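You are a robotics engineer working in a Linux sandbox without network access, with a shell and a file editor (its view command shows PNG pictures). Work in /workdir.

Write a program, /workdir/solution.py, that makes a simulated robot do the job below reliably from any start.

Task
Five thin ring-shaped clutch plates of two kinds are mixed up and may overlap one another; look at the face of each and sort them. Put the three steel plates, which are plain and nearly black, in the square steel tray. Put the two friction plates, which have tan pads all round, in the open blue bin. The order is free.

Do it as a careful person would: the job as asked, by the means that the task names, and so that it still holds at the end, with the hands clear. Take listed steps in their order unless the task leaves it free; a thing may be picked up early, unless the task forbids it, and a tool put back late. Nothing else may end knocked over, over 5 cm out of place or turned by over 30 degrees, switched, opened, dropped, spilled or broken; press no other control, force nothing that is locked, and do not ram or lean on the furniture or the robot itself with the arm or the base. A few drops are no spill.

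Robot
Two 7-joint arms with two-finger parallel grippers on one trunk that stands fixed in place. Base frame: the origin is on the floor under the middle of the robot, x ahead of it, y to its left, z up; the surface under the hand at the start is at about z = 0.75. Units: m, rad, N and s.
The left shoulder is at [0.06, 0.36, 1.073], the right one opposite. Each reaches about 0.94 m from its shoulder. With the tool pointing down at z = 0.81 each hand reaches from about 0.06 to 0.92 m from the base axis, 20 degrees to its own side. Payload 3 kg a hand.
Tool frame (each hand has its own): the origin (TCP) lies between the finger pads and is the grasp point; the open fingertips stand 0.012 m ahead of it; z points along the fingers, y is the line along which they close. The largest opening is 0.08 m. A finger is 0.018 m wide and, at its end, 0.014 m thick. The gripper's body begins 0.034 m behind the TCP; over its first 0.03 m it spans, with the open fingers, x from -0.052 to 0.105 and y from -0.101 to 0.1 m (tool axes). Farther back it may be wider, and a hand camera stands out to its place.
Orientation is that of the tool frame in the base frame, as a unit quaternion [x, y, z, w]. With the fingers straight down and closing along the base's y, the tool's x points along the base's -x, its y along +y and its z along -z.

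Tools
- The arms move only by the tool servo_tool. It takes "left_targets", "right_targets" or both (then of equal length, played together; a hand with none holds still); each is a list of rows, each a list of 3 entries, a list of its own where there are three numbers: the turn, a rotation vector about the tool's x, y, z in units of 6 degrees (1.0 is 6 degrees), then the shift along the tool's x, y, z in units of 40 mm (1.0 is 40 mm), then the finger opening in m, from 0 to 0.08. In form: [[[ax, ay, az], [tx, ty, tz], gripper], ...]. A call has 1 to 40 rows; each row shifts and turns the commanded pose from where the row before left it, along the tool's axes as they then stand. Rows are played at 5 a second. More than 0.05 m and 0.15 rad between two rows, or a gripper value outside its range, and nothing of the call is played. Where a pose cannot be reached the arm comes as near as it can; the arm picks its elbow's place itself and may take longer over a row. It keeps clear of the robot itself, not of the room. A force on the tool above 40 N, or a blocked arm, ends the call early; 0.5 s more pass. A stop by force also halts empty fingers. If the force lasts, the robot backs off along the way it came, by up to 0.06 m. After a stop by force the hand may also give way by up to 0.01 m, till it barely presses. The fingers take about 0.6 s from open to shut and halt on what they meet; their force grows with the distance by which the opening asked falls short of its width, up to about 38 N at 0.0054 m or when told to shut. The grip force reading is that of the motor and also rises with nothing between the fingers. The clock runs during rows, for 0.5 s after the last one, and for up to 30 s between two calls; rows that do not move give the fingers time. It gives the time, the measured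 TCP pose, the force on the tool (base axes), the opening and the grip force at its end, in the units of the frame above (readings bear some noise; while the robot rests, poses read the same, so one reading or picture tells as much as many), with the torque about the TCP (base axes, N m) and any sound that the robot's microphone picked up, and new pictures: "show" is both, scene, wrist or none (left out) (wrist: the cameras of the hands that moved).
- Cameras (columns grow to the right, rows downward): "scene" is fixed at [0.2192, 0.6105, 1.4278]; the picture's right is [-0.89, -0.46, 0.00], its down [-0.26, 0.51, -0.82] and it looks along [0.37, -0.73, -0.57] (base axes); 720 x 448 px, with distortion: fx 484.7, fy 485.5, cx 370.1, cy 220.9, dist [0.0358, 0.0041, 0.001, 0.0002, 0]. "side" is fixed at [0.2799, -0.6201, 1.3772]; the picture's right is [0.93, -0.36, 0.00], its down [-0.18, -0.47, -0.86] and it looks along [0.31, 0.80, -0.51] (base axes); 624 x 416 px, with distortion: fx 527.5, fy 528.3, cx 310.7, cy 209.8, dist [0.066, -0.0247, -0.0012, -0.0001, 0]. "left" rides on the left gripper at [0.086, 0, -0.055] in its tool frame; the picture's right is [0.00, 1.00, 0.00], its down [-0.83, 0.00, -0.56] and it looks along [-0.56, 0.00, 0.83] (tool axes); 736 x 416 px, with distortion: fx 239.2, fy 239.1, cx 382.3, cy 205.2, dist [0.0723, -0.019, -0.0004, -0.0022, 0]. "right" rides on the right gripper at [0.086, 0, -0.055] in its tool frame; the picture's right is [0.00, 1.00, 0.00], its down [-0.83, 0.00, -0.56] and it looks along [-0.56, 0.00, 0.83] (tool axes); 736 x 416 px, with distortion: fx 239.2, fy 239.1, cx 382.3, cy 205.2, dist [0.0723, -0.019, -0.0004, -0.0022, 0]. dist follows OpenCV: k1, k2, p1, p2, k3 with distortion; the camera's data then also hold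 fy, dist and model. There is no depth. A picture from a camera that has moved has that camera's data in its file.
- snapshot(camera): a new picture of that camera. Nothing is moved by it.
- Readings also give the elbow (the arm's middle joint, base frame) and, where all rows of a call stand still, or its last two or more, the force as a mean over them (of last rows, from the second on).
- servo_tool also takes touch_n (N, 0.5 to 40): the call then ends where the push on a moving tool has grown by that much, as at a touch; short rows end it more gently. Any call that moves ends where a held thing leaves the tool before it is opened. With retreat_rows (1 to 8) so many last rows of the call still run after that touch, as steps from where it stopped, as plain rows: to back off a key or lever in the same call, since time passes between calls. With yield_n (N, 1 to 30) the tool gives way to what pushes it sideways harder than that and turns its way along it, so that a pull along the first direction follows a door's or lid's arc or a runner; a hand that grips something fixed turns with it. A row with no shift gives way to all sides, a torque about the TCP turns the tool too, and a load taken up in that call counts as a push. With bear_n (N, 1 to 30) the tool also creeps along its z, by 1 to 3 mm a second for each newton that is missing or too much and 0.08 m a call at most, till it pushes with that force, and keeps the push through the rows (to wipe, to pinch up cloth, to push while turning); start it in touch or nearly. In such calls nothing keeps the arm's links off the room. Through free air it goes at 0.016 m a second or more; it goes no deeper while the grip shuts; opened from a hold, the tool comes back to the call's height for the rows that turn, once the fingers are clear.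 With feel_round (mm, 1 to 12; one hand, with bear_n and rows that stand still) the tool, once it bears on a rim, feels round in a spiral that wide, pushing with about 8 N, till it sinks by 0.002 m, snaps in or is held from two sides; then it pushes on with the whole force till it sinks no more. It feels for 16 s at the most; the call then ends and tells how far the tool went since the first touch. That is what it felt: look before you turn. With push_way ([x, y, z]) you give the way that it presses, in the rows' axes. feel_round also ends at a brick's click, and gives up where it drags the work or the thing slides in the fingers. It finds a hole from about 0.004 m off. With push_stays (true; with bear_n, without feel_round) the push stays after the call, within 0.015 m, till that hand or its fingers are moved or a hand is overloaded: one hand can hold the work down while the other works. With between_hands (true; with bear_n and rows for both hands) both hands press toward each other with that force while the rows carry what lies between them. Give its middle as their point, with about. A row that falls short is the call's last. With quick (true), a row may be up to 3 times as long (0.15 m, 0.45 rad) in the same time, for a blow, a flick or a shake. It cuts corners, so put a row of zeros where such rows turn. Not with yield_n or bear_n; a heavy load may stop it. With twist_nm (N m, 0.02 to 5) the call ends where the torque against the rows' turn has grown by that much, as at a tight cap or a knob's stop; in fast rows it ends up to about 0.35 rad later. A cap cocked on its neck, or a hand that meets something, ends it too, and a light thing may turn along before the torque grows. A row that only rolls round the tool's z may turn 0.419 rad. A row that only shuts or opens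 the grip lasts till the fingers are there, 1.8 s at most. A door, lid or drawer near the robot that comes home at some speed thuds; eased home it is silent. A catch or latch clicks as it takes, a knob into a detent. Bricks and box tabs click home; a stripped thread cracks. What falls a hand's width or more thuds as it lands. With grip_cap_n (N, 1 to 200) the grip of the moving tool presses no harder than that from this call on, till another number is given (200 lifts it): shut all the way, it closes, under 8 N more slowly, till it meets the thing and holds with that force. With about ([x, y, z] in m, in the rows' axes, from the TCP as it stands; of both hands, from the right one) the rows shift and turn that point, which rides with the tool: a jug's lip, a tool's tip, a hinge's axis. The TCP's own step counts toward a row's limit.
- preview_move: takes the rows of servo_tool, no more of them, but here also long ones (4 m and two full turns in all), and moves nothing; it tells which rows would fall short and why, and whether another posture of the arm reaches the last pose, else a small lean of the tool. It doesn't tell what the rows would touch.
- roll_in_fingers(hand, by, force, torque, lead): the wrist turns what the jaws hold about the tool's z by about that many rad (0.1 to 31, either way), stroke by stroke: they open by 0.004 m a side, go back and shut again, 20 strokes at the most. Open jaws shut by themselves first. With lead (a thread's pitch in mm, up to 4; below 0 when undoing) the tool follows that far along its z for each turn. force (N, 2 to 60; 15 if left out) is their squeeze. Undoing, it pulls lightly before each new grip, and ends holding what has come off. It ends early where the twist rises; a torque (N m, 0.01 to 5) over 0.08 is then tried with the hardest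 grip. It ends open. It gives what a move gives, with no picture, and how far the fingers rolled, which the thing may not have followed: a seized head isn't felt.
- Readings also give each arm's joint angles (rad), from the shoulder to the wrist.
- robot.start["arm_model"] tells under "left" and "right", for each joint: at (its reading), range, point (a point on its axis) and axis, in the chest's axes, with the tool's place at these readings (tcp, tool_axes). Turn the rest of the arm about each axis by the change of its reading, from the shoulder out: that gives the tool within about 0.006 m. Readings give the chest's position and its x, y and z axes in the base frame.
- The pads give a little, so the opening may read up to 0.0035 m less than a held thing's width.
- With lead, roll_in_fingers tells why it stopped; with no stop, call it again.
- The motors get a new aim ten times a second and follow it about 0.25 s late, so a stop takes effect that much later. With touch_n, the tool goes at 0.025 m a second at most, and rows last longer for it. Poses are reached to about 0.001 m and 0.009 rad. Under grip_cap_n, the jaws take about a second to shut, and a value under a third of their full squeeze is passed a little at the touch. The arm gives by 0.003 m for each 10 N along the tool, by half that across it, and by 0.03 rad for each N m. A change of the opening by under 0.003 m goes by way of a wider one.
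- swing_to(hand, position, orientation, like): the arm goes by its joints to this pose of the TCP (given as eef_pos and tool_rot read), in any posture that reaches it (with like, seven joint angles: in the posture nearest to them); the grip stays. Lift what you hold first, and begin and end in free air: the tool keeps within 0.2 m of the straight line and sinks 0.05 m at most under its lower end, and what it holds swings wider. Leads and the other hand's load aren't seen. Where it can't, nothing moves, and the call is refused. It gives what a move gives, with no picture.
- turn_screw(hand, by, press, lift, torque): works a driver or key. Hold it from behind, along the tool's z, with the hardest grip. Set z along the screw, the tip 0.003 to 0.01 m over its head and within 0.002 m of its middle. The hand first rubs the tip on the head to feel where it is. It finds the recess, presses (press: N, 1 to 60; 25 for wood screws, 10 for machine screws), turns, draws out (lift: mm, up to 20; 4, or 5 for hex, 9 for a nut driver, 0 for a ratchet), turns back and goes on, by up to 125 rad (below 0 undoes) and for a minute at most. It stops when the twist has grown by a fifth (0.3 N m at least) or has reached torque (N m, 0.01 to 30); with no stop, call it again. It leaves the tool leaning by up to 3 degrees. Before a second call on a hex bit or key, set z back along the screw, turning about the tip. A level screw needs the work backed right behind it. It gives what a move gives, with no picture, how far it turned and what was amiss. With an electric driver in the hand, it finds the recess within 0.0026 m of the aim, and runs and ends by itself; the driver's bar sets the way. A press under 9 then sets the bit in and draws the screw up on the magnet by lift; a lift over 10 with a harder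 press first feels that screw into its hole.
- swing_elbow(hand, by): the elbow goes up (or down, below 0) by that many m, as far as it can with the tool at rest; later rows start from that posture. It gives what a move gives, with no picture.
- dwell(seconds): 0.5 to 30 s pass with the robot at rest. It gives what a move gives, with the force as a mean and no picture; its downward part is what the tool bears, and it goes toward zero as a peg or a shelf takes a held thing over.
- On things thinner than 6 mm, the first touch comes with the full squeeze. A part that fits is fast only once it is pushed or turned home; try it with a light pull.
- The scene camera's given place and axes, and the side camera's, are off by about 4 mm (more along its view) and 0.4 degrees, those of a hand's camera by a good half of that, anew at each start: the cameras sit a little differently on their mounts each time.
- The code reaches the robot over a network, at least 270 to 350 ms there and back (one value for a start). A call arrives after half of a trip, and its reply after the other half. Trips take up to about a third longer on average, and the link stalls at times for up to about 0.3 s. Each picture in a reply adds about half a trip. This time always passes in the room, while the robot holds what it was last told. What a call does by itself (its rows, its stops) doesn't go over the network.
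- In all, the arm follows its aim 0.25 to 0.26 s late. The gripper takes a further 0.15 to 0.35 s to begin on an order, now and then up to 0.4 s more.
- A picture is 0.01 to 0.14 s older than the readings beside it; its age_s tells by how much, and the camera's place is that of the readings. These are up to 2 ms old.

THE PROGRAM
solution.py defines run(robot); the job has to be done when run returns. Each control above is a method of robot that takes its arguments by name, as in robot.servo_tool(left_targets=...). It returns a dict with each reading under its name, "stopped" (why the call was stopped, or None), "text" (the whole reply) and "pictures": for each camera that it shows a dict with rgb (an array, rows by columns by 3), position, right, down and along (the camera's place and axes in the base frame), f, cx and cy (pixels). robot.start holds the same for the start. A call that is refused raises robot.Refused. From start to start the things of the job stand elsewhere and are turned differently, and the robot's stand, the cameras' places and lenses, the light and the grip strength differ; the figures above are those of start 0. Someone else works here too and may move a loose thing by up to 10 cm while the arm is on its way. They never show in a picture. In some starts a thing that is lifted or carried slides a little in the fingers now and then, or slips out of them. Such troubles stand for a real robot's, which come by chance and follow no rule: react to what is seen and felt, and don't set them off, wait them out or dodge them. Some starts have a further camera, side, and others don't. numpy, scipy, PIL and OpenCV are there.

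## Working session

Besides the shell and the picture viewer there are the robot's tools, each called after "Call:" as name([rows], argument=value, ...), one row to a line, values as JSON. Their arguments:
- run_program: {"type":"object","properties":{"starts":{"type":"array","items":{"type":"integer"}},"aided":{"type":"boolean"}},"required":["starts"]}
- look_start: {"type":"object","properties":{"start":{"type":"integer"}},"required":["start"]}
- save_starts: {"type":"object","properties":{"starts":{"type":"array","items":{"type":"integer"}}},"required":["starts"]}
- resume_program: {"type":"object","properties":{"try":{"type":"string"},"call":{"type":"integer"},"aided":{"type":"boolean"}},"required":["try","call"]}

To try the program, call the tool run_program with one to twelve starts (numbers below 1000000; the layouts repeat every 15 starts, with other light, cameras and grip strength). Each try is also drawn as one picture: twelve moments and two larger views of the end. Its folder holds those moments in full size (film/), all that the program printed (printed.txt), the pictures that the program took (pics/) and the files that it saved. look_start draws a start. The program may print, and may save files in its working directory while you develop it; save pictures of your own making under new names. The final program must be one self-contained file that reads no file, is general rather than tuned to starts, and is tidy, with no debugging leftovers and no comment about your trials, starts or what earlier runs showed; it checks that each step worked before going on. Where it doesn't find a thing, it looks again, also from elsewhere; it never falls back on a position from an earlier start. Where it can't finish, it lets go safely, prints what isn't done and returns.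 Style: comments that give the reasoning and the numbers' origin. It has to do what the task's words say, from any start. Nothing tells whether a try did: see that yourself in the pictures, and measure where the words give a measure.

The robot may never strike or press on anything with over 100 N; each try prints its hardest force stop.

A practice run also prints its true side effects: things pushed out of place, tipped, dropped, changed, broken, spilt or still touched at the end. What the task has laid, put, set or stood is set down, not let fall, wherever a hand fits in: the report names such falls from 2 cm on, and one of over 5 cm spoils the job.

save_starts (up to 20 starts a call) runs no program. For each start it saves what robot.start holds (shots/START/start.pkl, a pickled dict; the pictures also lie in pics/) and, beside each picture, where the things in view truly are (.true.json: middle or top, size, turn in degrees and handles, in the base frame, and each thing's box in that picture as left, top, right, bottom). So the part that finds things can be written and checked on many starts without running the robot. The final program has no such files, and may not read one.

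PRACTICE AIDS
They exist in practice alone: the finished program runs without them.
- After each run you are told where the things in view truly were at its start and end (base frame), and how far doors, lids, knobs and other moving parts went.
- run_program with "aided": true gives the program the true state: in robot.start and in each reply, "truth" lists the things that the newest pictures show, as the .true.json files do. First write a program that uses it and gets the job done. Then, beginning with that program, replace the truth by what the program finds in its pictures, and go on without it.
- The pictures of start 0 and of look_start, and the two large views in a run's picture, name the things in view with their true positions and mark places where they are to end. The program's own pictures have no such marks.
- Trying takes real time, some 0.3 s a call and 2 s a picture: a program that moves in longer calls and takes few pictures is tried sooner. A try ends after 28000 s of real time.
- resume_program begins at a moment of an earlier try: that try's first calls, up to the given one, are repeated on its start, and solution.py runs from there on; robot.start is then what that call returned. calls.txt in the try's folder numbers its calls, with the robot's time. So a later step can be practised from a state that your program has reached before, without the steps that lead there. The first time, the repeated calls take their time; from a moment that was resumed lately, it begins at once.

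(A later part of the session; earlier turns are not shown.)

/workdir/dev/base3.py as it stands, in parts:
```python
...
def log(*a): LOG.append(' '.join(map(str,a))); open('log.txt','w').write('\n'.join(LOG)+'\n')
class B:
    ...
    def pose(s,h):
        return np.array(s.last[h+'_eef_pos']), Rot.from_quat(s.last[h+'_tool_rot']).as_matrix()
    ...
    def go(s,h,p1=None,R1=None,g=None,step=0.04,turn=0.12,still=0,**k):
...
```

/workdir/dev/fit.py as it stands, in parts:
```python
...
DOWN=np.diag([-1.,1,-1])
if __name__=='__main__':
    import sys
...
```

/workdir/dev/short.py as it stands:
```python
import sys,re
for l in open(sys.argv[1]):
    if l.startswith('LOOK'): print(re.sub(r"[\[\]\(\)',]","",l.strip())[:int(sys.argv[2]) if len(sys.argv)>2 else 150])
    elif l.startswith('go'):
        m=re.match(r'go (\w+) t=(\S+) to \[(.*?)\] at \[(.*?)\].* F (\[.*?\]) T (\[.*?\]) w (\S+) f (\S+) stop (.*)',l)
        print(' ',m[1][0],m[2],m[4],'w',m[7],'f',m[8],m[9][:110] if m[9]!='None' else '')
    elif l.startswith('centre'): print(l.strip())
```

Call:
resume_program(try="009_start13", call=102, aided=true)

```text
start 13: the program ran to its end; ended at 474 s after 152 calls; force stops 3, the hardest at 40 N; side effects: worn friction plate was let fall 3 cm into its place; picture: runs/011_start13/film.png
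truly, at the start (base frame, m): steel clutch plate middle [0.549, -0.11, 0.754], turned -90.0 degrees; steel soaking tray middle [0.744, 0.183, 0.77], turned -168.0 degrees; worn friction plate middle [0.549, -0.06, 0.754], turned -90.0 degrees; parts bin middle [0.715, -0.131, 0.812], turned 0.0 degrees; steel clutch plate middle [0.549, -0.01, 0.754], turned -90.0 degrees; worn friction plate middle [0.549, 0.04, 0.753], turned -90.0 degrees; steel clutch plate middle [0.549, 0.09, 0.751], turned -90.0 degrees; wire brush middle [0.565, -0.42, 0.77], turned 88.0 degrees; blue plastic scraper middle [0.674, -0.394, 0.761], turned 85.0 degrees
truly, at the end (base frame, m): steel clutch plate middle [0.744, 0.172, 0.755], turned -90.0 degrees; steel soaking tray middle [0.744, 0.182, 0.77], turned -168.0 degrees; worn friction plate middle [0.708, -0.15, 0.755], turned -74.0 degrees; parts bin middle [0.715, -0.131, 0.812], turned 0.0 degrees; steel clutch plate middle [0.748, 0.182, 0.757], turned -89.0 degrees; worn friction plate middle [0.713, -0.161, 0.758], turned -71.0 degrees; steel clutch plate middle [0.556, 0.083, 0.751], turned -87.0 degrees; wire brush middle [0.565, -0.42, 0.77], turned 88.0 degrees; used clutch spring middle [0.888, -0.057, 0.762], turned -123.0 degrees; used clutch spring middle [0.898, -0.041, 0.762], turned -123.0 degrees; used clutch spring middle [0.908, -0.025, 0.762], turned -123.0 degrees; small nut middle [0.904, 0.243, 0.752], turned -80.0 degrees; oil spinner cup middle [0.885, -0.106, 0.76], turned -90.0 degrees; socket extension bar middle [0.944, 0.102, 0.763], turned -90.0 degrees; blue plastic scraper middle [0.674, -0.394, 0.761], turned 85.0 degrees; used clutch spring middle [0.94, -0.027, 0.77], turned -90.0 degrees
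cap12 [-0.003  0.003] F -0.1 dt 6.0 w 0.0536 0.0536 [-1.9 -0.6 11.1] 0
steps55 [0.003 0.003] F -0.9 dt 2.1 w 0.0523 0.0523 [ 1.4 -0.4 11.7] 0
steps55press [-0.003 -0.003] F 2.2 dt 2.7 w 0.0503 0.0525 [-3.   0.7 11.5] 0
steps80press [0.003 0.003] F 2.6 dt 3.2 w 0.0506 0.0799 [-3.  15.3 34.1] 0
cap12 [-0.003 -0.003] F 0.4 dt 5.9 w 0.0532 0.0533 [-2.4  0.3 11.6] 0
steps55 [ 0.003 -0.003] F 0.6 dt 2.0 w 0.0529 0.0529 [ 2.7  0.5 11.4] 0
steps55press [-0.003  0.003] F 2.0 dt 3.0 w 0.0522 0.0522 [-2.6  0.3 11.3] 0
steps80press [-0.003 -0.003] F 1.5 dt 13.4 w 0.0535 0.0539 [-3.4  0.8 11.7] 0
cap12 [0.003 0.003] F -0.6 dt 6.0 w 0.0538 0.0539 [ 1.7 -0.7 12.2] 0
steps55 [-0.003 -0.003] F -0.3 dt 2.0 w 0.0524 0.0524 [-1.7  0.8 11.4] 0
steps55press [0.003 0.003] F 3.8 dt 3.7 w 0.0519 0.0519 [ 1.3 -0.5 11.2] 0
steps80press [0.003 0.003] F 2.3 dt 3.0 w 0.0455 0.0801 [ 4.8 -6.8 33.7] 0
```

```bash
cd /workdir && grep -B2 -h "40 N" runs/010_start12/log.txt runs/011_start13/log.txt | sed -e 's/rot.*F /F /' | cut -c1-420
```

```text
go left t=476.4 to [0.558 0.093 0.755] at [0.5574 0.093  0.7624] err [-0.6  0.   7.4] F [0.4, 0.5, 0.3] T [0.0, -0.01, 0.01] w 0.0357 f 0.1 stop stopped in row 12 (left hand): the force on the tool changed by as much as was asked; the commanded pose now lies on the row's line, as far along as the tool got
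go left t=477.5 to [0] at [0.5576 0.0931 0.7624] err 0 F [-0.4, 0.3, 2.1] T [-0.05, 0.01, -0.01] w 0.0357 f 0.0 stop None
go left t=479.1 to [0] at [0.5574 0.0932 0.7624] err 0 F [-0.1, 0.3, 0.8] T [0.02, 0.01, 0.02] w 0.0462 f 0.0 stop stopped in row 2 (left hand): the force on the tool passed its limit at 40 N (the readings are from after the stop); the commanded pose is now the measured one
--
go left t=252.5 to [0.553 0.087 0.755] at [0.5529 0.0865 0.7624] err [-0.1 -0.5  7.4] F [-0.5, -1.0, 0.7] T [-0.01, 0.07, 0.04] w 0.0363 f 0.0 stop stopped in row 14 (left hand): the force on the tool changed by as much as was asked; the commanded pose now lies on the row's line, as far along as the tool got
go left t=253.5 to [0] at [0.5528 0.0867 0.7624] err 0 F [2.0, -1.6, 2.2] T [-0.09, 0.02, 0.03] w 0.0368 f 0.9 stop None
go left t=255.2 to [0] at [0.5527 0.0875 0.7624] err 0 F [-1.0, 0.7, 2.1] T [-0.06, -0.02, 0.0] w 0.0503 f 0.0 stop stopped in row 3 (left hand): the force on the tool passed its limit at 40 N (the readings are from after the stop); the commanded pose is now the measured one
--
go left t=274.3 to [0.566 0.094 0.755] at [0.566  0.0954 0.7624] err [0.  1.4 7.4] F [-0.2, 0.0, 1.1] T [-0.04, -0.01, 0.0] w 0.0362 f 0.0 stop stopped in row 13 (left hand): the force on the tool changed by as much as was asked; the commanded pose now lies on the row's line, as far along as the tool got
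go left t=275.6 to [0] at [0.5661 0.0951 0.7624] err 0 F [-0.3, -0.1, 2.6] T [-0.1, -0.04, -0.01] w 0.0362 f 0.1 stop None
go left t=277.5 to [0] at [0.5661 0.0953 0.7624] err 0 F [-0.2, 0.5, -0.4] T [-0.01, 0.02, -0.02] w 0.0506 f 0.1 stop stopped in row 3 (left hand): the force on the tool passed its limit at 40 N (the readings are from after the stop); the commanded pose is now the measured one
--
go left t=458.2 to [0.559 0.093 0.755] at [0.5585 0.0923 0.7623] err [-0.5 -0.7  7.3] F [0.9, 1.5, 0.3] T [-0.03, 0.01, -0.02] w 0.0359 f 0.0 stop stopped in row 14 (left hand): the force on the tool changed by as much as was asked; the commanded pose now lies on the row's line, as far along as the tool got
go left t=459.3 to [0] at [0.5584 0.0926 0.7622] err 0 F [0.3, -0.8, 2.3] T [-0.04, 0.02, 0.03] w 0.036 f 0.5 stop None
go left t=461.2 to [0] at [0.5571 0.092  0.7623] err 0 F [0.0, -1.1, -0.2] T [0.0, -0.02, 0.01] w 0.0455 f 0.1 stop stopped in row 2 (left hand): the force on the tool passed its limit at 40 N (the readings are from after the stop); the commanded pose is now the measured one
```

```bash
cd /workdir && python3 dev/short.py runs/009_start12/log.txt 60 | grep -A6 "LOOK inbin" | cut -c1-120; awk '$2>80 && $2<92' runs/009_start12/calls.txt | tr '\n' ';'; echo; python3 dev/short.py runs/009_start13/log.txt 60 | grep -A6 "LOOK inbin" | cut -c1-120; awk '$2>80 && $2<92' runs/009_start13/calls.txt | tr '\n' ';'; grep -h -A4 "LOOK inbin" runs/009_start1[23]/log.txt | grep stopped | sed -e 's/.*rot/rot/' | cut -c1-100
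```

```text
LOOK inbin 84.6 frict 0.71 -0.156 0.84 -73.0 41 parts 0.715 
  r 87.0  0.7179 -0.1846  0.844  w 0.0104 f 42.6 
  r 89.7  0.7182 -0.1838  0.8295 w 0.0104 f 41.8 stopped in row 9 (right hand): the force on the tool changed by as much
centre [ 0.71048821 -0.15542815  0.79025415]
  r 91.2  0.7183 -0.1839  0.8296 w 0.0203 f 0.1 
  r 94.3  0.7178 -0.1835  0.9896 w 0.0203 f 0.0 
  r 97.2  0.716  -0.1309  0.9811 w 0.0797 f 0.1 
--
LOOK inbin 177.1 frict 0.712 -0.161 0.755 -74.0 0 frict 0.71
  r 179.6  0.7199 -0.1835  0.8444 w 0.0102 f 42.5 
  r 182.2  0.7191 -0.1842  0.8325 w 0.0102 f 42.3 stopped in row 8 (right hand): the force on the tool changed by as muc
centre [ 0.7105 -0.1556  0.7924]
  r 183.8  0.7191 -0.1842  0.8326 w 0.0202 f 0.1 
  r 186.9  0.7208 -0.1846  0.9934 w 0.0202 f 0.1 
  r 189.8  0.7163 -0.131   0.9808 w 0.0798 f 0.0 
42 81.6 s servo_tool;43 82.0 s snapshot;44 84.6 s servo_tool;45 85.0 s snapshot;46 87.0 s servo_tool;47 89.7 s servo_tool;48 91.2 s servo_tool;
LOOK inbin 83.2 frict 0.71 -0.157 0.841 -75.0 41 parts 0.715
  r 85.7  0.7185 -0.1843  0.8445 w 0.0105 f 23.7 
  r 89.3  0.7175 -0.1845  0.8226 w 0.0105 f 23.9 stopped in row 14 (right hand): the force on the tool changed by as muc
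centre [ 0.71008817 -0.15582781  0.78315459]
  r 90.8  0.7183 -0.1854  0.8229 w 0.0194 f 0.1 
  r 94.0  0.7179 -0.1847  0.9834 w 0.0194 f 0.1 
  r 96.8  0.7158 -0.1314  0.9803 w 0.0801 f 0.1 
--
LOOK inbin 175.4 frict 0.712 -0.16 0.755 -74.0 0 frict 0.712
  r 178.0  0.7215 -0.1819  0.847  w 0.0102 f 23.7 
  r 181.8  0.721  -0.1815  0.8229 w 0.0102 f 23.2 stopped in row 15 (right hand): the force on the tool changed by as mu
centre [ 0.71150651 -0.15354661  0.78195794]
  r 183.3  0.721  -0.1814  0.823  w 0.0205 f 0.1 
  r 186.4  0.7215 -0.1826  0.9825 w 0.0205 f 0.1 
  r 189.3  0.7151 -0.1316  0.9802 w 0.0796 f 0.1 
42 80.3 s servo_tool;43 80.7 s snapshot;44 83.2 s servo_tool;45 83.6 s snapshot;46 85.7 s servo_tool;47 89.3 s servo_tool;48 90.8 s servo_tool;rot [-0.32  0.17 -0.3 ] F [-0.2, 1.0, 0.8] T [0.02, 0.0, -0.01] w 0.0104 f 41.8 stop stopped in row 
rot [-0.17  0.06 -0.01] F [0.2, 0.5, 0.5] T [0.03, 0.0, 0.01] w 0.0102 f 42.3 stop stopped in row 8 
rot [-0.03  0.07 -0.03] F [-0.3, -0.7, -0.6] T [0.02, 0.05, -0.03] w 0.0105 f 23.9 stop stopped in r
rot [-0.3  -0.08 -0.33] F [-0.1, -1.5, 1.9] T [0.08, 0.11, 0.04] w 0.0102 f 23.2 stop stopped in row
```

```bash
cd /workdir && cat > dev/e9.py <<'E'
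def run(robot):
    b=B(robot); h='right'; Z=[0,0,0]; b.grip[h]=0.0
    def plate(tag):
        p,R=b.pose(h); T=robot.snapshot(camera=h)['truth']
        t=min([t for t in T if t['name']=='worn friction plate'],key=lambda t:np.linalg.norm(t['centre']-p))
        print(tag,p,t['centre'],t['tilt'],b.last[h+'_contact_force'],b.last[h+'_wrist_torque'][0],b.last[h+'_grip_width'])
    p,R=b.pose(h)
    b.go(h,p-[0,0,0.028],step=0.001,touch_n=2.0); plate('touch')
    p,R=b.pose(h)
    b.go(h,p-[0,0,0.0015],step=0.001); plate('more')
    b.go(h,g=0.02); plate('open')
    b.go(h,p+[0,0,0.16],R,step=0.02)
E
cat dev/base3.py dev/e9.py > solution.py
```

```text
(no output)
```

Call:
resume_program(try="009_start12", call=46, aided=true)

```text
start 12: the program ran to its end; ended at 99 s after 7 calls; force stops 0; side effects: none; picture: runs/012_start12/film.png
truly, at the start (base frame, m): steel clutch plate middle [0.549, -0.11, 0.754], turned -90.0 degrees; steel soaking tray middle [0.723, 0.154, 0.77], turned 174.0 degrees; worn friction plate middle [0.549, -0.06, 0.754], turned -90.0 degrees; parts bin middle [0.715, -0.131, 0.812], turned 0.0 degrees; steel clutch plate middle [0.549, -0.01, 0.754], turned -90.0 degrees; worn friction plate middle [0.549, 0.04, 0.753], turned -90.0 degrees; steel clutch plate middle [0.549, 0.09, 0.751], turned -90.0 degrees; low round stool middle [0.866, 0.403, 0.833], turned -90.0 degrees; wire brush middle [0.565, -0.42, 0.77], turned 88.0 degrees
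truly, at the end (base frame, m): steel clutch plate middle [0.724, 0.143, 0.755], turned -90.0 degrees; steel soaking tray middle [0.723, 0.152, 0.77], turned 174.0 degrees; worn friction plate middle [0.712, -0.163, 0.755], turned -74.0 degrees; parts bin middle [0.715, -0.131, 0.812], turned 0.0 degrees; steel clutch plate middle [0.549, -0.01, 0.754], turned -90.0 degrees; worn friction plate middle [0.549, 0.04, 0.753], turned -90.0 degrees; steel clutch plate middle [0.549, 0.09, 0.751], turned -90.0 degrees; oil spinner cup middle [0.885, -0.106, 0.76], turned -90.0 degrees; used clutch spring middle [0.888, -0.057, 0.762], turned -123.0 degrees; clutch lifter plate middle [0.932, -0.084, 0.774], turned -112.0 degrees; used clutch spring middle [0.898, -0.041, 0.762], turned -123.0 degrees; blue plastic scraper middle [0.674, -0.394, 0.761], turned 85.0 degrees; black side panel middle [0.953, -0.099, 0.762], turned -90.0 degrees; wire brush middle [0.565, -0.42, 0.77], turned 88.0 degrees; used clutch spring middle [0.908, -0.025, 0.762], turned -123.0 degrees; primary drive gear middle [0.939, -0.071, 0.76], turned -90.0 degrees
touch [ 0.7183 -0.1839  0.8297] [0.71, -0.155, 0.79] 40 [-0.5, 0.1, 0.7] 0.0 0.0102
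more [ 0.7176 -0.1844  0.8294] [0.71, -0.155, 0.79] 40 [-0.6, -0.6, 3.0] 0.12 0.0102
open [ 0.7176 -0.1844  0.8282] [0.712, -0.163, 0.755] 0 [-0.2, 0.8, 0.4] 0.03 0.0204
```

Call:
resume_program(try="009_start13", call=46, aided=true)

```text
start 13: the program ran to its end; ended at 98 s after 7 calls; force stops 0; side effects: none; picture: runs/013_start13/film.png
truly, at the start (base frame, m): steel clutch plate middle [0.549, -0.11, 0.754], turned -90.0 degrees; steel soaking tray middle [0.744, 0.183, 0.77], turned -168.0 degrees; worn friction plate middle [0.549, -0.06, 0.754], turned -90.0 degrees; parts bin middle [0.715, -0.131, 0.812], turned 0.0 degrees; steel clutch plate middle [0.549, -0.01, 0.754], turned -90.0 degrees; worn friction plate middle [0.549, 0.04, 0.753], turned -90.0 degrees; steel clutch plate middle [0.549, 0.09, 0.751], turned -90.0 degrees; wire brush middle [0.565, -0.42, 0.77], turned 88.0 degrees; blue plastic scraper middle [0.674, -0.394, 0.761], turned 85.0 degrees
truly, at the end (base frame, m): steel clutch plate middle [0.744, 0.172, 0.755], turned -90.0 degrees; steel soaking tray middle [0.744, 0.182, 0.77], turned -168.0 degrees; worn friction plate middle [0.713, -0.165, 0.755], turned -75.0 degrees; parts bin middle [0.715, -0.131, 0.812], turned 0.0 degrees; steel clutch plate middle [0.549, -0.01, 0.754], turned -90.0 degrees; worn friction plate middle [0.549, 0.04, 0.753], turned -90.0 degrees; steel clutch plate middle [0.549, 0.09, 0.751], turned -90.0 degrees; oil spinner cup middle [0.885, -0.106, 0.76], turned -90.0 degrees; used clutch spring middle [0.888, -0.057, 0.762], turned -123.0 degrees; clutch lifter plate middle [0.932, -0.084, 0.774], turned -112.0 degrees; used clutch spring middle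 [0.898, -0.041, 0.762], turned -123.0 degrees; blue plastic scraper middle [0.674, -0.394, 0.761], turned 85.0 degrees; wire brush middle [0.565, -0.42, 0.77], turned 88.0 degrees; black side panel middle [0.953, -0.099, 0.762], turned -90.0 degrees; used clutch spring middle [0.908, -0.025, 0.762], turned -123.0 degrees; primary drive gear middle [0.939, -0.071, 0.76], turned -90.0 degrees
touch [ 0.7185 -0.1847  0.8297] [0.71, -0.156, 0.791] 40 [0.5, 0.4, 0.1] -0.09 0.0106
more [ 0.7183 -0.1848  0.8288] [0.711, -0.156, 0.79] 40 [-0.4, -1.1, -0.1] 0.0 0.0106
open [ 0.7183 -0.1848  0.8289] [0.713, -0.165, 0.755] 0 [-0.5, 0.2, 0.5] 0.02 0.0199
```

```bash
cd /workdir && cat > dev/v1.py <<'E'
import numpy as np, cv2, pickle, glob
from scipy.spatial.transform import Rotation
BENCH=0.75
class View:
    def __init__(self, picture, tcp, axes, opening):
        self.eye=np.array(picture['position'],float)
        self.axes=np.array([picture['right'],picture['down'],picture['along']],float)
        self.focal=np.array([picture['f'],picture.get('fy',picture['f'])]); self.middle=np.array([picture['cx'],picture['cy']])
        self.dist=picture.get('dist',[0]*5)
        self.rgb=np.asarray(picture['rgb'])[...,:3].astype(np.float32)
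        self.free=np.ones(self.rgb.shape[:2],np.uint8)
        self.tcp,self.tool=tcp,axes
        for side in (-1,1):
            for (y0,y1,z0),(y2,y3,z1) in (((-0.002,0.017,0.014),(-0.002,0.019,-0.008)),((0.001,0.019,-0.008),(0.001,0.036,-0.04))):
                pts=[[x,side*(opening/2+y),z] for x in (-0.012,0.012) for y,z in ((y0,z0),(y1,z0),(y2,z1),(y3,z1))]
                cv2.fillConvexPoly(self.free,cv2.convexHull(self.pixels(tcp+np.array(pts)@axes.T).astype(np.int32)),0)
        self.free[-14:]=0
    def pixels(self,points):
        q=(points-self.eye)@self.axes.T
        z=np.maximum(q[...,2],1e-3)
        x,y=np.clip(q[...,0]/z,-1.9,1.9),np.clip(q[...,1]/z,-1.2,1.2)
        k1,k2,p1,p2,k3=self.dist; r2=x*x+y*y; g=1+r2*(k1+r2*(k2+r2*k3))
        u=x*g+2*p1*x*y+p2*(r2+2*x*x); v=y*g+p1*(r2+2*y*y)+2*p2*x*y
        return (np.stack([u,v],-1)*self.focal+self.middle).astype(np.float32)
    def sample(self,points,image=None):
        px=self.pixels(points)
        return cv2.remap(self.rgb if image is None else image,px,None,cv2.INTER_LINEAR,borderMode=cv2.BORDER_REPLICATE),cv2.remap(self.free,px,None,cv2.INTER_NEAREST)>0
def load(f):
    d=pickle.load(open(f,'rb')); L=d['last']; h=d['cam']
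    v=View(d['pic'],np.array(L[h+'_eef_pos']),Rotation.from_quat(L[h+'_tool_rot']).as_matrix(),L[h+'_grip_width'])
    v.truth=d['truth']; v.f=f
    return v
def grid(x0,x1,y0,y1,z,res):
    x,y=np.meshgrid(np.arange(x0,x1,res),np.arange(y0,y1,res),indexing='ij')
    return np.stack([x,y,np.full_like(x,z)],-1)
def files(*tags):
    return sorted(f for t in tags for f in glob.glob(f'/workdir/runs/00[79]_*/v*_{t}_*.pkl'))
E
python3 - <<'E'
import sys; sys.path.insert(0,'dev')
from v1 import *
ims=[]
for f in [files('survey')[0],files('hover')[1],files('via')[0],files('via')[1]]:
    v=load(f); im=v.rgb[:,:,::-1].copy(); im[v.free==0]=im[v.free==0]*0.6+[0,0,90]; ims.append(im)
cv2.imwrite('m_a.png',np.vstack([np.hstack(ims[:2]),np.hstack(ims[2:])]))
ims=[]
for f in files('survey')[::2][:16]:
    v=load(f); im,ok=v.sample(grid(0.42,0.92,-0.35,0.45,0.753,0.002)); im[~ok]=0; ims.append(im[:,:,::-1])
cv2.imwrite('m_b.png',np.vstack([np.hstack(ims[i:i+4]) for i in range(0,16,4)]))
E
```

```text
[ WARN:0@0.894] global loadsave.cpp:1063 imwrite_ Unsupported depth image for selected encoder is fallbacked to CV_8U.
Traceback (most recent call last):
  File "<stdin>", line 9, in <module>
  File "/workdir/dev/v1.py", line 30, in load
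    v=View(d['pic'],np.array(L[h+'_eef_pos']),Rotation.from_quat(L[h+'_tool_rot']).as_matrix(),L[h+'_grip_width'])
                             ~^^^^^^^^^^^^^^
KeyError: 'scene_eef_pos'
```

View /workdir/m_a.png

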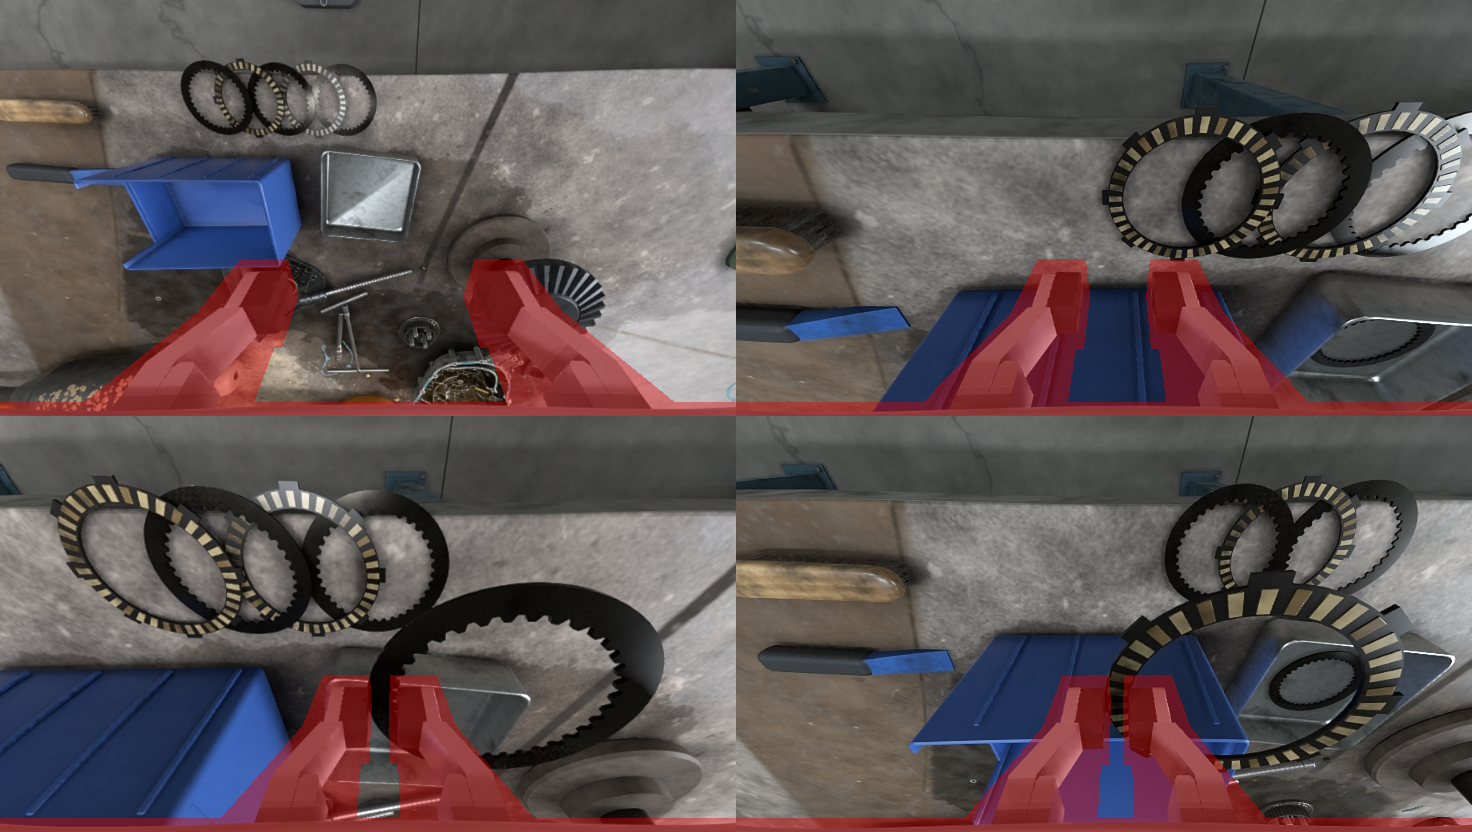

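View /workdir/m_b.png

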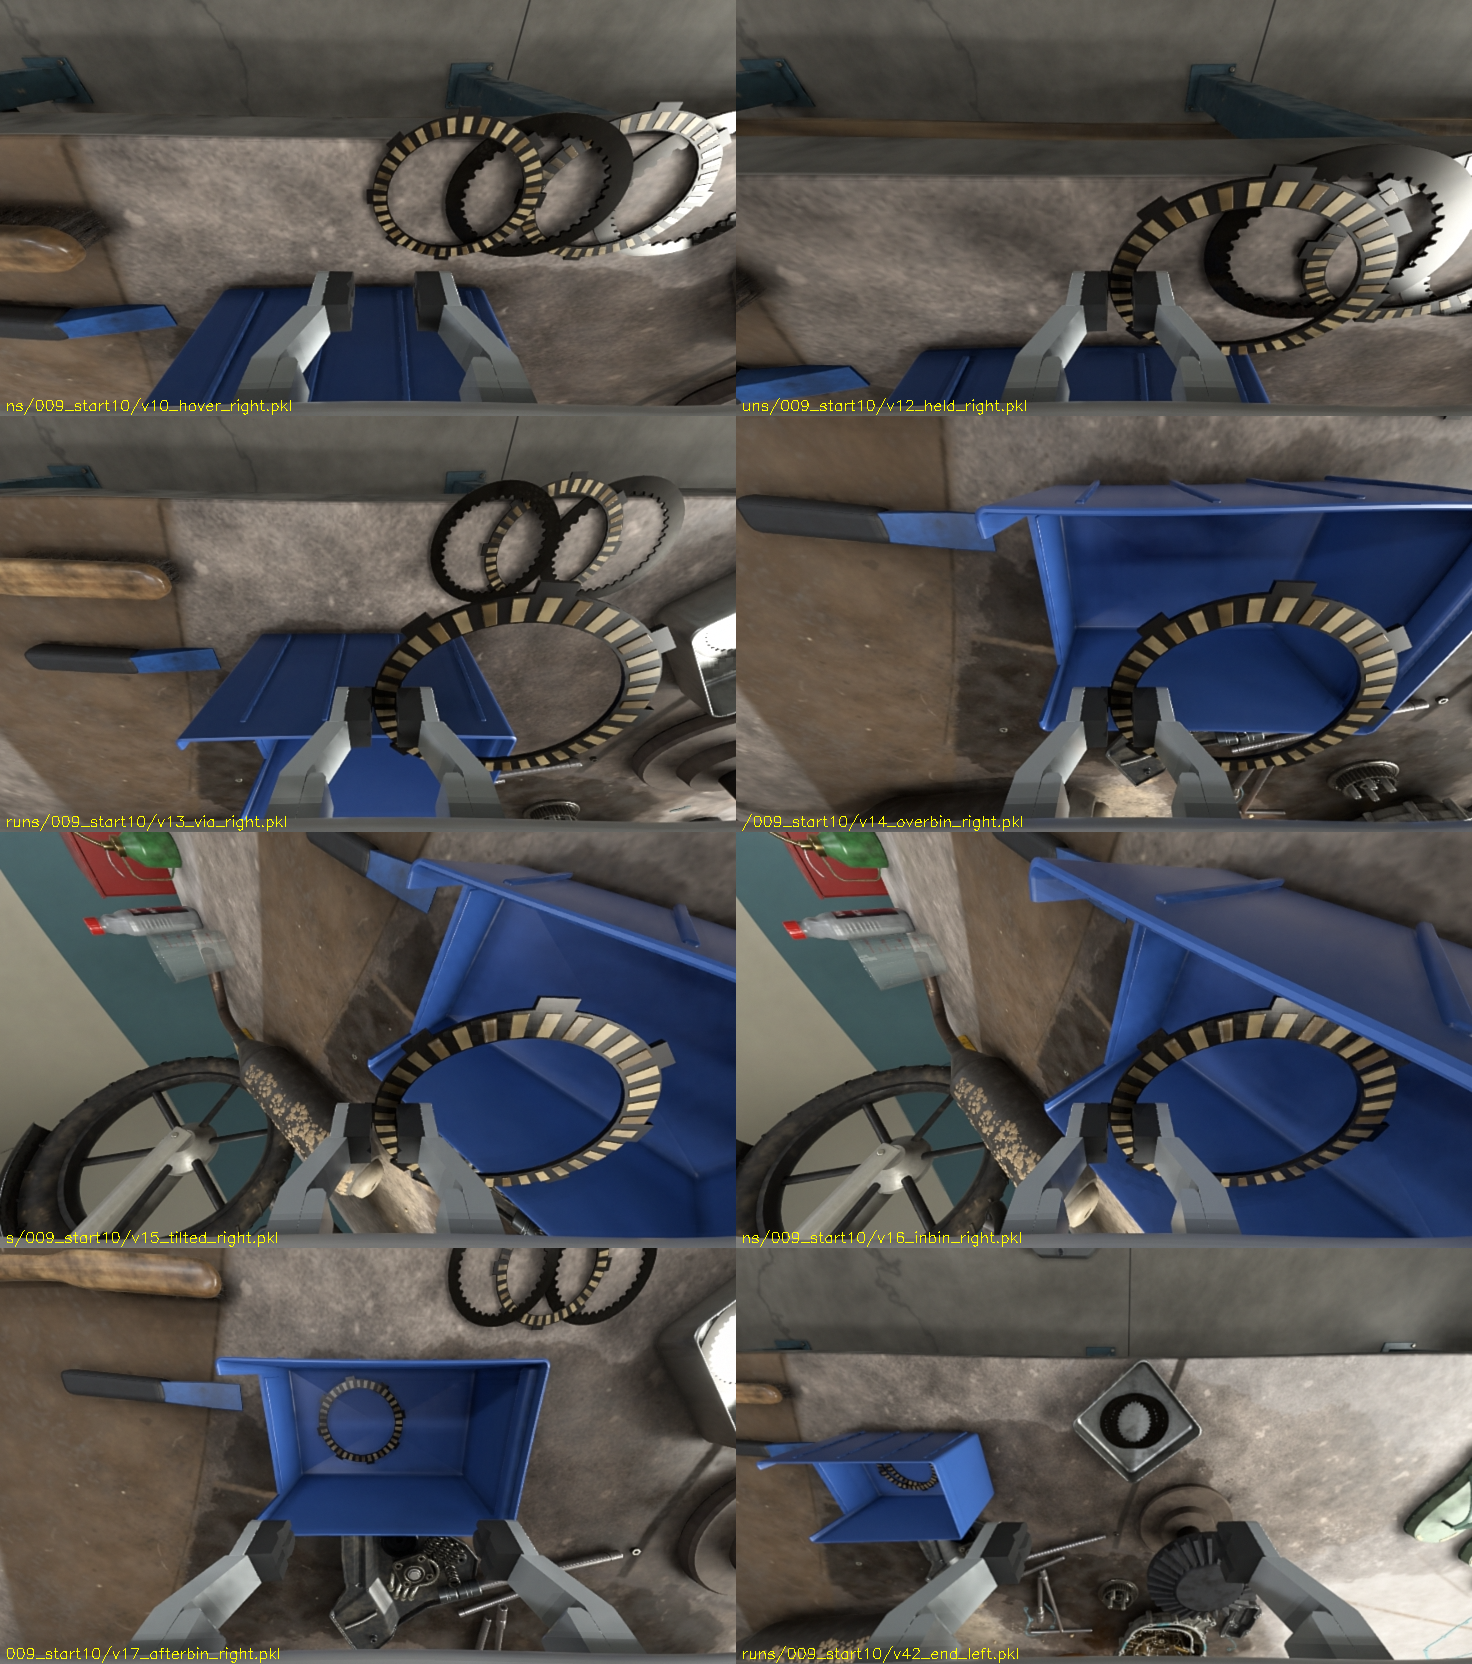

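```bash
cd /workdir && sed -i "s/v\*_{t}_\*.pkl'))/v*_{t}_*.pkl') if f.endswith(('left.pkl','right.pkl')))/" dev/v1.py && cat > dev/t1.py <<'E'
import sys; sys.path.insert(0,'/workdir/dev')
from v1 import *
RES=0.001
def edges(im,ok,sigma=1.0,eps=0.03):
    L=cv2.GaussianBlur(np.log(im+20),(0,0),sigma)
    gx=cv2.Sobel(L,-1,0,1,scale=1/8); gy=cv2.Sobel(L,-1,1,0,scale=1/8)
    a,b,c=(gx*gx).mean(2),(gy*gy).mean(2),(gx*gy).mean(2)
    ok=cv2.erode(ok.astype(np.uint8),np.ones((5,5),np.uint8))
    n=ok/(a+b+eps**2)
    return (a-b)*n,2*c*n
k=np.arange(-58,59); KX,KY=np.meshgrid(k,k,indexing='ij'); KR=np.hypot(KX,KY); KA=np.arctan2(KY,KX)
def conv(im,ker): return cv2.filter2D(im.astype(np.float32),-1,ker.astype(np.float32),borderType=cv2.BORDER_CONSTANT)
def circle(E,r,w=0.8):
    W=np.exp(-0.5*((KR-r)/w)**2); W/=W.sum()
    return conv(E[0],W*np.cos(2*KA))+conv(E[1],W*np.sin(2*KA))
def wave(L,r0,r1,n):
    W=((KR>=r0)&(KR<=r1)).astype(float); W/=W.sum()
    return 2*np.hypot(conv(L,W*np.cos(n*KA)),conv(L,W*np.sin(n*KA)))
def maps(v,G):
    im,ok=v.sample(G); E=edges(im,ok); L=np.log(im.mean(2)+20); 
    H=(L-cv2.GaussianBlur(L,(0,0),3))*ok
    return im,ok,dict(out=circle(E,53.3),in41=circle(E,41.3),in44=circle(E,44),pad=wave(H,45.5,51.5,36),teeth=wave(H,39.5,42.5,36))
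if __name__=='__main__':
  for tag in sys.argv[1:]:
    S={}
    for f in files(tag)[::(1 if tag=='survey' else 4)]:
        v=load(f); G=grid(0.38,1.0,-0.5,0.5,0.754,RES); im,ok,M=maps(v,G)
        far=np.ones(ok.shape,bool)
        for t in v.truth:
            if t['name'] in('steel clutch plate','worn friction plate'):
                d=np.linalg.norm(G[...,:2]-t['centre'][:2],axis=2); far&=d>0.012
                if t['centre'][0]>0.61 or t['centre'][2]>0.76: continue
                near=d<0.005
                S.setdefault(t['name'][:5],[]).append([M[k][near].max() for k in M]+[(M['out']+M['in41'])[near].max()])
        S.setdefault('false',[]).append([M[k][far].max() for k in M]+[(M['out']+M['in41'])[far].max()])
    print(tag,list(M))
    for k,a in S.items(): print(k,len(a)); print(np.percentile(a,[0,5,50,95,100],axis=0).round(3))
E
time python3 dev/t1.py survey mid
```

```text
survey ['out', 'in41', 'in44', 'pad', 'teeth']
steel 102
[[0.502 0.424 0.371 0.009 0.025 0.981]
 [0.593 0.458 0.397 0.01  0.042 1.063]
 [0.693 0.596 0.532 0.022 0.092 1.275]
 [0.828 0.788 0.728 0.038 0.187 1.551]
 [0.853 0.831 0.828 0.054 0.274 1.622]]
worn  68
[[-0.002  0.161 -0.135  0.146  0.018  0.225]
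 [ 0.031  0.2   -0.094  0.176  0.024  0.273]
 [ 0.115  0.3    0.118  0.279  0.041  0.39 ]
 [ 0.249  0.378  0.267  0.369  0.064  0.51 ]
 [ 0.27   0.399  0.396  0.417  0.072  0.555]]
false 34
[[0.337 0.44  0.45  0.068 0.031 0.669]
 [0.341 0.443 0.479 0.081 0.035 0.685]
 [0.381 0.532 0.574 0.118 0.055 0.834]
 [0.449 0.677 0.697 0.14  0.08  1.07 ]
 [0.665 0.729 0.723 0.153 0.093 1.393]]
mid ['out', 'in41', 'in44', 'pad', 'teeth']
steel 49
[[0.519 0.459 0.309 0.008 0.045 0.992]
 [0.563 0.476 0.381 0.013 0.06  1.048]
 [0.733 0.556 0.476 0.029 0.13  1.263]
 [0.897 0.692 0.599 0.043 0.283 1.524]
 [0.903 0.75  0.671 0.111 0.313 1.553]]
worn  29
[[-0.159  0.156 -0.071  0.111  0.025  0.039]
 [-0.086  0.199 -0.028  0.28   0.029  0.085]
 [ 0.11   0.381  0.152  0.369  0.05   0.373]
 [ 0.311  0.542  0.363  0.429  0.065  0.809]
 [ 0.548  0.637  0.438  0.453  0.084  1.014]]
false 28
[[0.324 0.381 0.43  0.046 0.023 0.649]
 [0.326 0.395 0.439 0.048 0.034 0.665]
 [0.393 0.462 0.527 0.109 0.062 0.806]
 [0.537 0.563 0.603 0.145 0.088 0.989]
 [0.589 0.579 0.624 0.154 0.092 1.133]]
real	0m48.343s
user	0m47.529s
sys	0m1.256s
```

```bash
cd /workdir && cat > dev/t2.py <<'E'
import sys; sys.path.insert(0,'/workdir/dev')
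from t1 import *
from scipy.ndimage import maximum_filter, uniform_filter1d
TH=np.arange(360)*2*np.pi/360; U=np.stack([np.cos(TH),np.sin(TH),0*TH],-1)
def band(v,c,radii):
    im,ok=v.sample(c+np.array(radii)[:,None,None]*U*0.001)
    return np.log(im.mean(2)+20).mean(0),ok.all(0)
def beat(v,c,radii,floor):
    s,ok=band(v,c,radii)
    z=(s-uniform_filter1d(s,10,mode='wrap'))*np.exp(-36j*TH)*2
    z=uniform_filter1d(z.real,10,mode='wrap')+1j*uniform_filter1d(z.imag,10,mode='wrap')
    u=z/(abs(z)+floor)*ok
    return abs(u.mean()),ok.mean()
def peaks(M,thr,n):
    i,j=np.nonzero((M==maximum_filter(M,9))&(M>thr)); o=np.argsort(-M[i,j])[:n]
    return list(zip(i[o],j[o]))
if __name__=='__main__':
  R=[]
  for tag in sys.argv[1:]:
    for f in files(tag)[::(1 if tag in('survey','end') else 3)]:
        v=load(f); G=grid(0.38,1.0,-0.5,0.5,0.754,RES); im,ok,M=maps(v,G)
        T=[t for t in v.truth if t['name'] in('steel clutch plate','worn friction plate')]
        for kind,Q,thr in(('worn',M['pad'],0.05),('stee',M['out']+M['in41'],0.6)):
            for i,j in peaks(Q,thr,10):
                c=G[i,j]; d=[(np.linalg.norm(c[:2]-t['centre'][:2]),t['centre'][2]) for t in T if t['name'][:4]==kind]
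                d,z=min(d) if d else (1,0)
                R.append(dict(f=f,tag=tag,kind=kind,c=c,d=d,z=z,**{k:M[k][i,j] for k in M},pc=beat(v,c,[46,47.5,49,50.5],0.05)[0],tc=beat(v,c,[40,41,42],0.03)[0],vis=beat(v,c,[48],1)[1]))
  pickle.dump(R,open('/workdir/dev/R.pkl','wb'))
E
time python3 dev/t2.py survey mid hover aftertray afterbin end
python3 - <<'E'
import pickle,numpy as np,matplotlib
E
```

```text
real	1m54.204s
user	1m49.920s
sys	0m5.114s
Traceback (most recent call last):
  File "<stdin>", line 1, in <module>
ModuleNotFoundError: No module named 'matplotlib'
```

```bash
cd /workdir && cat > dev/t3.py <<'E'
import pickle,numpy as np
np.set_printoptions(precision=2,suppress=True,linewidth=150)
R=pickle.load(open('/workdir/dev/R.pkl','rb'))
for kind,keys in(('worn',('pad','pc')),('stee',('out','in41','teeth','tc','pc'))):
    for tag in ('survey','mid','hover','aftertray','afterbin','end'):
        A=[r for r in R if r['kind']==kind and r['tag']==tag]
        for name,sel in(('true',[r for r in A if r['d']<0.004 and r['vis']>0.8]),('false',[r for r in A if r['d']>0.012])):
            if not sel: continue
            a=np.array([[r[k] for k in keys] for r in sel])
            print(kind,tag,name,len(sel),*( [np.percentile(a,q,axis=0) for q in ((0,5,50) if name=='true' else (50,95,100))]), 'err',np.percentile([r['d']*1000 for r in sel],[50,95]) if name=='true' else '')
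print()
for r in sorted([r for r in R if r['kind']=='stee' and r['d']>0.012],key=lambda r:-r['out']-r['in41'])[:14]: print(r['f'][-32:],r['c'][:2],np.array([r[k] for k in('d','out','in41','teeth','tc','pc','vis')]))
for r in sorted([r for r in R if r['kind']=='worn' and r['d']>0.012],key=lambda r:-r['pc'])[:8]: print(r['f'][-32:],r['c'][:2],np.array([r[k] for k in('d','pad','pc','vis')]))
E
python3 dev/t3.py
```

```text
worn survey true 42 [0.18 0.71] [0.19 0.71] [0.28 0.79] err [2.24 3.61]
worn survey false 202 [0.07 0.26] [0.1 0.4] [0.12 0.44] err 
worn mid true 32 [0.07 0.24] [0.11 0.39] [0.38 0.84] err [2.12 3.61]
worn mid false 213 [0.07 0.25] [0.11 0.33] [0.15 0.45] err 
worn hover true 18 [0.12 0.42] [0.17 0.56] [0.42 0.78] err [1.41 3.61]
worn hover false 183 [0.08 0.24] [0.09 0.3 ] [0.1  0.34] err 
worn aftertray true 10 [0.14 0.4 ] [0.15 0.47] [0.28 0.74] err [1.21 3.41]
worn aftertray false 114 [0.06 0.24] [0.09 0.34] [0.19 0.49] err 
worn afterbin true 10 [0.26 0.64] [0.26 0.72] [0.32 0.84] err [1.41 3.01]
worn afterbin false 98 [0.06 0.22] [0.09 0.33] [0.12 0.42] err 
worn end true 25 [0.06 0.31] [0.07 0.33] [0.16 0.52] err [2.83 3.61]
worn end false 35 [0.05 0.19] [0.1  0.38] [0.12 0.42] err 
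stee survey true 65 [0.56 0.37 0.04 0.3  0.  ] [0.61 0.42 0.04 0.34 0.02] [0.7  0.58 0.09 0.5  0.06] err [2.24 3.61]
stee survey false 146 [0.3  0.44 0.01 0.09 0.06] [0.4  0.56 0.03 0.19 0.13] [0.44 0.7  0.04 0.26 0.17] err 
stee mid true 62 [0.48 0.33 0.   0.07 0.01] [0.52 0.4  0.03 0.23 0.01] [0.72 0.53 0.12 0.59 0.05] err [2.53 3.16]
stee mid false 171 [0.3  0.39 0.02 0.1  0.06] [0.46 0.49 0.03 0.18 0.14] [0.54 0.58 0.04 0.26 0.88] err 
stee hover true 31 [0.31 0.34 0.01 0.13 0.01] [0.41 0.36 0.06 0.24 0.02] [0.68 0.6  0.16 0.55 0.05] err [2.   3.61]
stee hover false 104 [0.29 0.4  0.02 0.1  0.07] [0.35 0.66 0.03 0.19 0.69] [0.36 0.74 0.05 0.22 0.88] err 
stee aftertray true 35 [0.41 0.32 0.01 0.03 0.  ] [0.56 0.37 0.01 0.05 0.02] [0.73 0.55 0.1  0.4  0.05] err [2.24 3.61]
stee aftertray false 96 [0.36 0.38 0.01 0.07 0.07] [0.47 0.5  0.04 0.19 0.65] [0.58 0.59 0.07 0.38 0.81] err 
stee afterbin true 5 [0.41 0.54 0.09 0.38 0.02] [0.46 0.55 0.09 0.38 0.02] [0.72 0.61 0.12 0.43 0.03] err [3.   3.52]
stee afterbin false 39 [0.33 0.4  0.01 0.09 0.07] [0.44 0.73 0.03 0.17 0.86] [0.47 0.76 0.04 0.2  0.87] err 
stee end true 33 [0.45 0.41 0.   0.02 0.01] [0.56 0.44 0.01 0.07 0.01] [0.7  0.63 0.03 0.26 0.05] err [3.   3.61]
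stee end false 112 [0.39 0.39 0.01 0.08 0.06] [0.54 0.51 0.02 0.17 0.28] [0.7  0.64 0.04 0.3  0.82] err 

uns/009_start12/v49_end_left.pkl [0.72 0.12] [0.01 0.7  0.64 0.   0.04 0.03 1.  ]
09_start7/v17_afterbin_right.pkl [ 0.72 -0.22] [0.23 0.44 0.74 0.01 0.02 0.83 1.  ]
9_start10/v17_afterbin_right.pkl [ 0.71 -0.21] [0.22 0.44 0.73 0.01 0.03 0.86 1.  ]
07_start4/v25_aftertray_left.pkl [0.73 0.23] [0.01 0.54 0.59 0.01 0.07 0.07 1.  ]
/007_start3/v01_survey_right.pkl [ 0.55 -0.07] [0.01 0.41 0.7  0.01 0.12 0.03 1.  ]
07_start0/v18_afterbin_right.pkl [ 0.66 -0.11] [0.22 0.38 0.73 0.01 0.04 0.87 1.  ]
uns/007_start1/v44_end_right.pkl [0.69 0.08] [0.01 0.6  0.47 0.   0.1  0.03 1.  ]
9_start12/v47_aftertray_left.pkl [0.72 0.12] [0.01 0.49 0.58 0.01 0.1  0.1  1.  ]
uns/009_start12/v49_end_left.pkl [0.7  0.11] [0.01 0.55 0.5  0.01 0.17 0.05 1.  ]
/009_start12/v00_survey_left.pkl [ 0.55 -0.12] [0.01 0.39 0.66 0.01 0.1  0.02 1.  ]
/009_start10/v26_hover_right.pkl [ 0.55 -0.01] [0.05 0.33 0.71 0.01 0.18 0.82 1.  ]
runs/009_start7/v42_mid_left.pkl [0.76 0.07] [0.01 0.54 0.49 0.01 0.08 0.03 1.  ]
9_start14/v33_afterbin_right.pkl [ 0.76 -0.11] [0.3  0.32 0.7  0.   0.03 0.86 1.  ]
s/007_start0/v27_hover_right.pkl [0.5  0.09] [0.05 0.31 0.7  0.01 0.13 0.81 1.  ]
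09_start4/v40_aftertray_left.pkl [ 0.66 -0.13] [0.01 0.19 0.49 1.  ]
runs/007_start0/v03_mid_left.pkl [0.49 0.08] [0.01 0.15 0.45 1.  ]
/009_start2/v01_survey_right.pkl [0.49 0.04] [0.01 0.12 0.44 1.  ]
/009_start2/v01_survey_right.pkl [0.48 0.04] [0.02 0.11 0.43 1.  ]
uns/009_start4/v09_mid_right.pkl [0.48 0.08] [0.02 0.13 0.43 1.  ]
07_start1/v34_afterbin_right.pkl [ 0.66 -0.22] [0.01 0.09 0.42 1.  ]
uns/009_start4/v43_end_right.pkl [ 0.66 -0.13] [0.01 0.12 0.42 1.  ]
uns/009_start13/v02_mid_left.pkl [0.54 0.04] [0.01 0.11 0.42 1.  ]
```

```bash
cd /workdir && python3 - <<'E'
import pickle,numpy as np,sys
sys.path.insert(0,'dev')
R=pickle.load(open('/workdir/dev/R.pkl','rb'))
np.set_printoptions(precision=1,suppress=True,linewidth=150)
D={};C={}
for r in R:
    if r['d']<0.009 and r['vis']>0.8 and ((r['kind']=='worn' and r['pc']>0.6) or (r['kind']=='stee' and r['out']>0.55)) and r['c'][0]<0.62 and r['tag'] in('survey','mid','hover'):
        if r['f'] not in C: C[r['f']]=pickle.load(open(r['f'],'rb'))['truth']
        t=min([t for t in C[r['f']] if t['name'][:4]==r['kind']],key=lambda t:np.linalg.norm(r['c']-t['centre']))
        D.setdefault((r['f'].split('/')[-2],r['f'].split('_')[-1][0]),{}).setdefault(r['tag'],[]).append((r['c']-t['centre'])[:2]*1000)
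for k in sorted(D): print(k,' '.join(f"{t}:{np.mean(a,0)}" for t,a in D[k].items()))
E
```

```text
('007_start0', 'l') survey:[-1.  -0.4] mid:[-1.  -0.8] hover:[0. 1.]
('007_start0', 'r') survey:[-1.  -2.6] mid:[-1. -1.] hover:[-0.5 -3.5]
('007_start1', 'l') survey:[ 2. -1.] mid:[4. 0.] hover:[2. 0.]
('007_start1', 'r') survey:[-5.  -0.6] mid:[-4.  0.] hover:[-3.5  0.5]
('007_start2', 'l') survey:[0.  1.4] mid:[-0.5 -0.5] hover:[-1.  -1.3]
('007_start2', 'r') survey:[-2.   0.4] mid:[-1.  0.]
('007_start3', 'l') survey:[ 0.8 -0.8] mid:[0.7 0.3] hover:[0. 0.]
('007_start3', 'r') survey:[ 4.  -1.8] hover:[4. 0.]
('007_start4', 'l') survey:[-2.2 -4. ] mid:[-0.5 -2.5] hover:[ 0.  -1.3]
('007_start4', 'r') survey:[-4.4 -2.8]
('007_start5', 'l') survey:[ 0.2 -1. ] mid:[ 1. -1.] hover:[3. 4.]
('007_start5', 'r') survey:[-1.4 -3.8] mid:[-2.2 -3. ]
('009_start10', 'l') survey:[0.  0.4] mid:[-0.5  1.5] hover:[1. 1.]
('009_start10', 'r') survey:[ 0.  -0.8] mid:[-0.5 -1. ] hover:[-1. -1.]
('009_start11', 'l') survey:[-1.8 -2.2] mid:[-1. -2.] hover:[-2. -2.]
('009_start11', 'r') survey:[ 4.4 -3.6] mid:[ 4.  -3.2] hover:[ 4.  -2.5]
('009_start12', 'l') survey:[-1.6 -2. ] mid:[-1. -1.] hover:[-1.3 -0.3]
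('009_start12', 'r') survey:[-1.   1.2] mid:[-1.   0.8]
('009_start13', 'l') survey:[1.8 0.2] mid:[2.8 0. ] hover:[3.3 0.7]
('009_start13', 'r') survey:[ 3.8 -1.6] mid:[ 4.5 -2. ]
('009_start14', 'l') survey:[-1.8 -2.2] mid:[-2.  -0.3] hover:[-1.  1.]
('009_start14', 'r') survey:[-2.8 -3.2] mid:[-1. -2.]
('009_start2', 'l') survey:[0.  1.4] mid:[-1.  0.] hover:[ 0.3 -0.3]
('009_start2', 'r') survey:[-2.   0.4] mid:[-1.7  0.3] hover:[-2.5 -1.5]
('009_start4', 'l') survey:[-2.  -3.4] mid:[-1. -3.] hover:[-1. -2.]
('009_start4', 'r') survey:[-4.8 -3. ] mid:[-3.2 -2.2] hover:[-2.5 -2.5]
('009_start6', 'l') survey:[2.2 0.2] mid:[1.5 0.5] hover:[2.  2.5]
('009_start6', 'r') survey:[-4.7 -4. ] mid:[-3.  -4.5]
('009_start7', 'l') survey:[2.8 4.2] mid:[2.7 0.7] hover:[3.8 1.4]
('009_start7', 'r') survey:[ 1.8 -3.6] mid:[ 0.3 -1.7]
('009_start8', 'l') survey:[-4.  -2.4] mid:[-3.3 -2.3] hover:[-3.5 -3. ]
('009_start8', 'r') survey:[ 1.6 -4.2] hover:[-0.5 -5.5]
('009_start9', 'l') survey:[-2.  -1.8] mid:[-1. -3.] hover:[ 0. -2.]
('009_start9', 'r') survey:[-3. -1.] mid:[-2.2  0. ]
```

```bash
cd /workdir && python3 - <<'E'
import sys; sys.path.insert(0,'dev')
from v1 import *
ims=[]
for f in [files('survey')[i] for i in (0,7,14,21,26,31)]:
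    v=load(f); im=v.rgb[250:416,:,::-1].astype(np.uint8)
    c=np.hstack([im[:,170:320],im[:,450:600]]); c=(255*(c/255.)**0.7).astype(np.uint8)
    ims.append(cv2.resize(c,None,fx=2.6,fy=2.6,interpolation=cv2.INTER_CUBIC))
cv2.imwrite('m_a.png',np.vstack([np.hstack(ims[i:i+2]) for i in (0,2,4)]))
E
```

```text
(no output)
```

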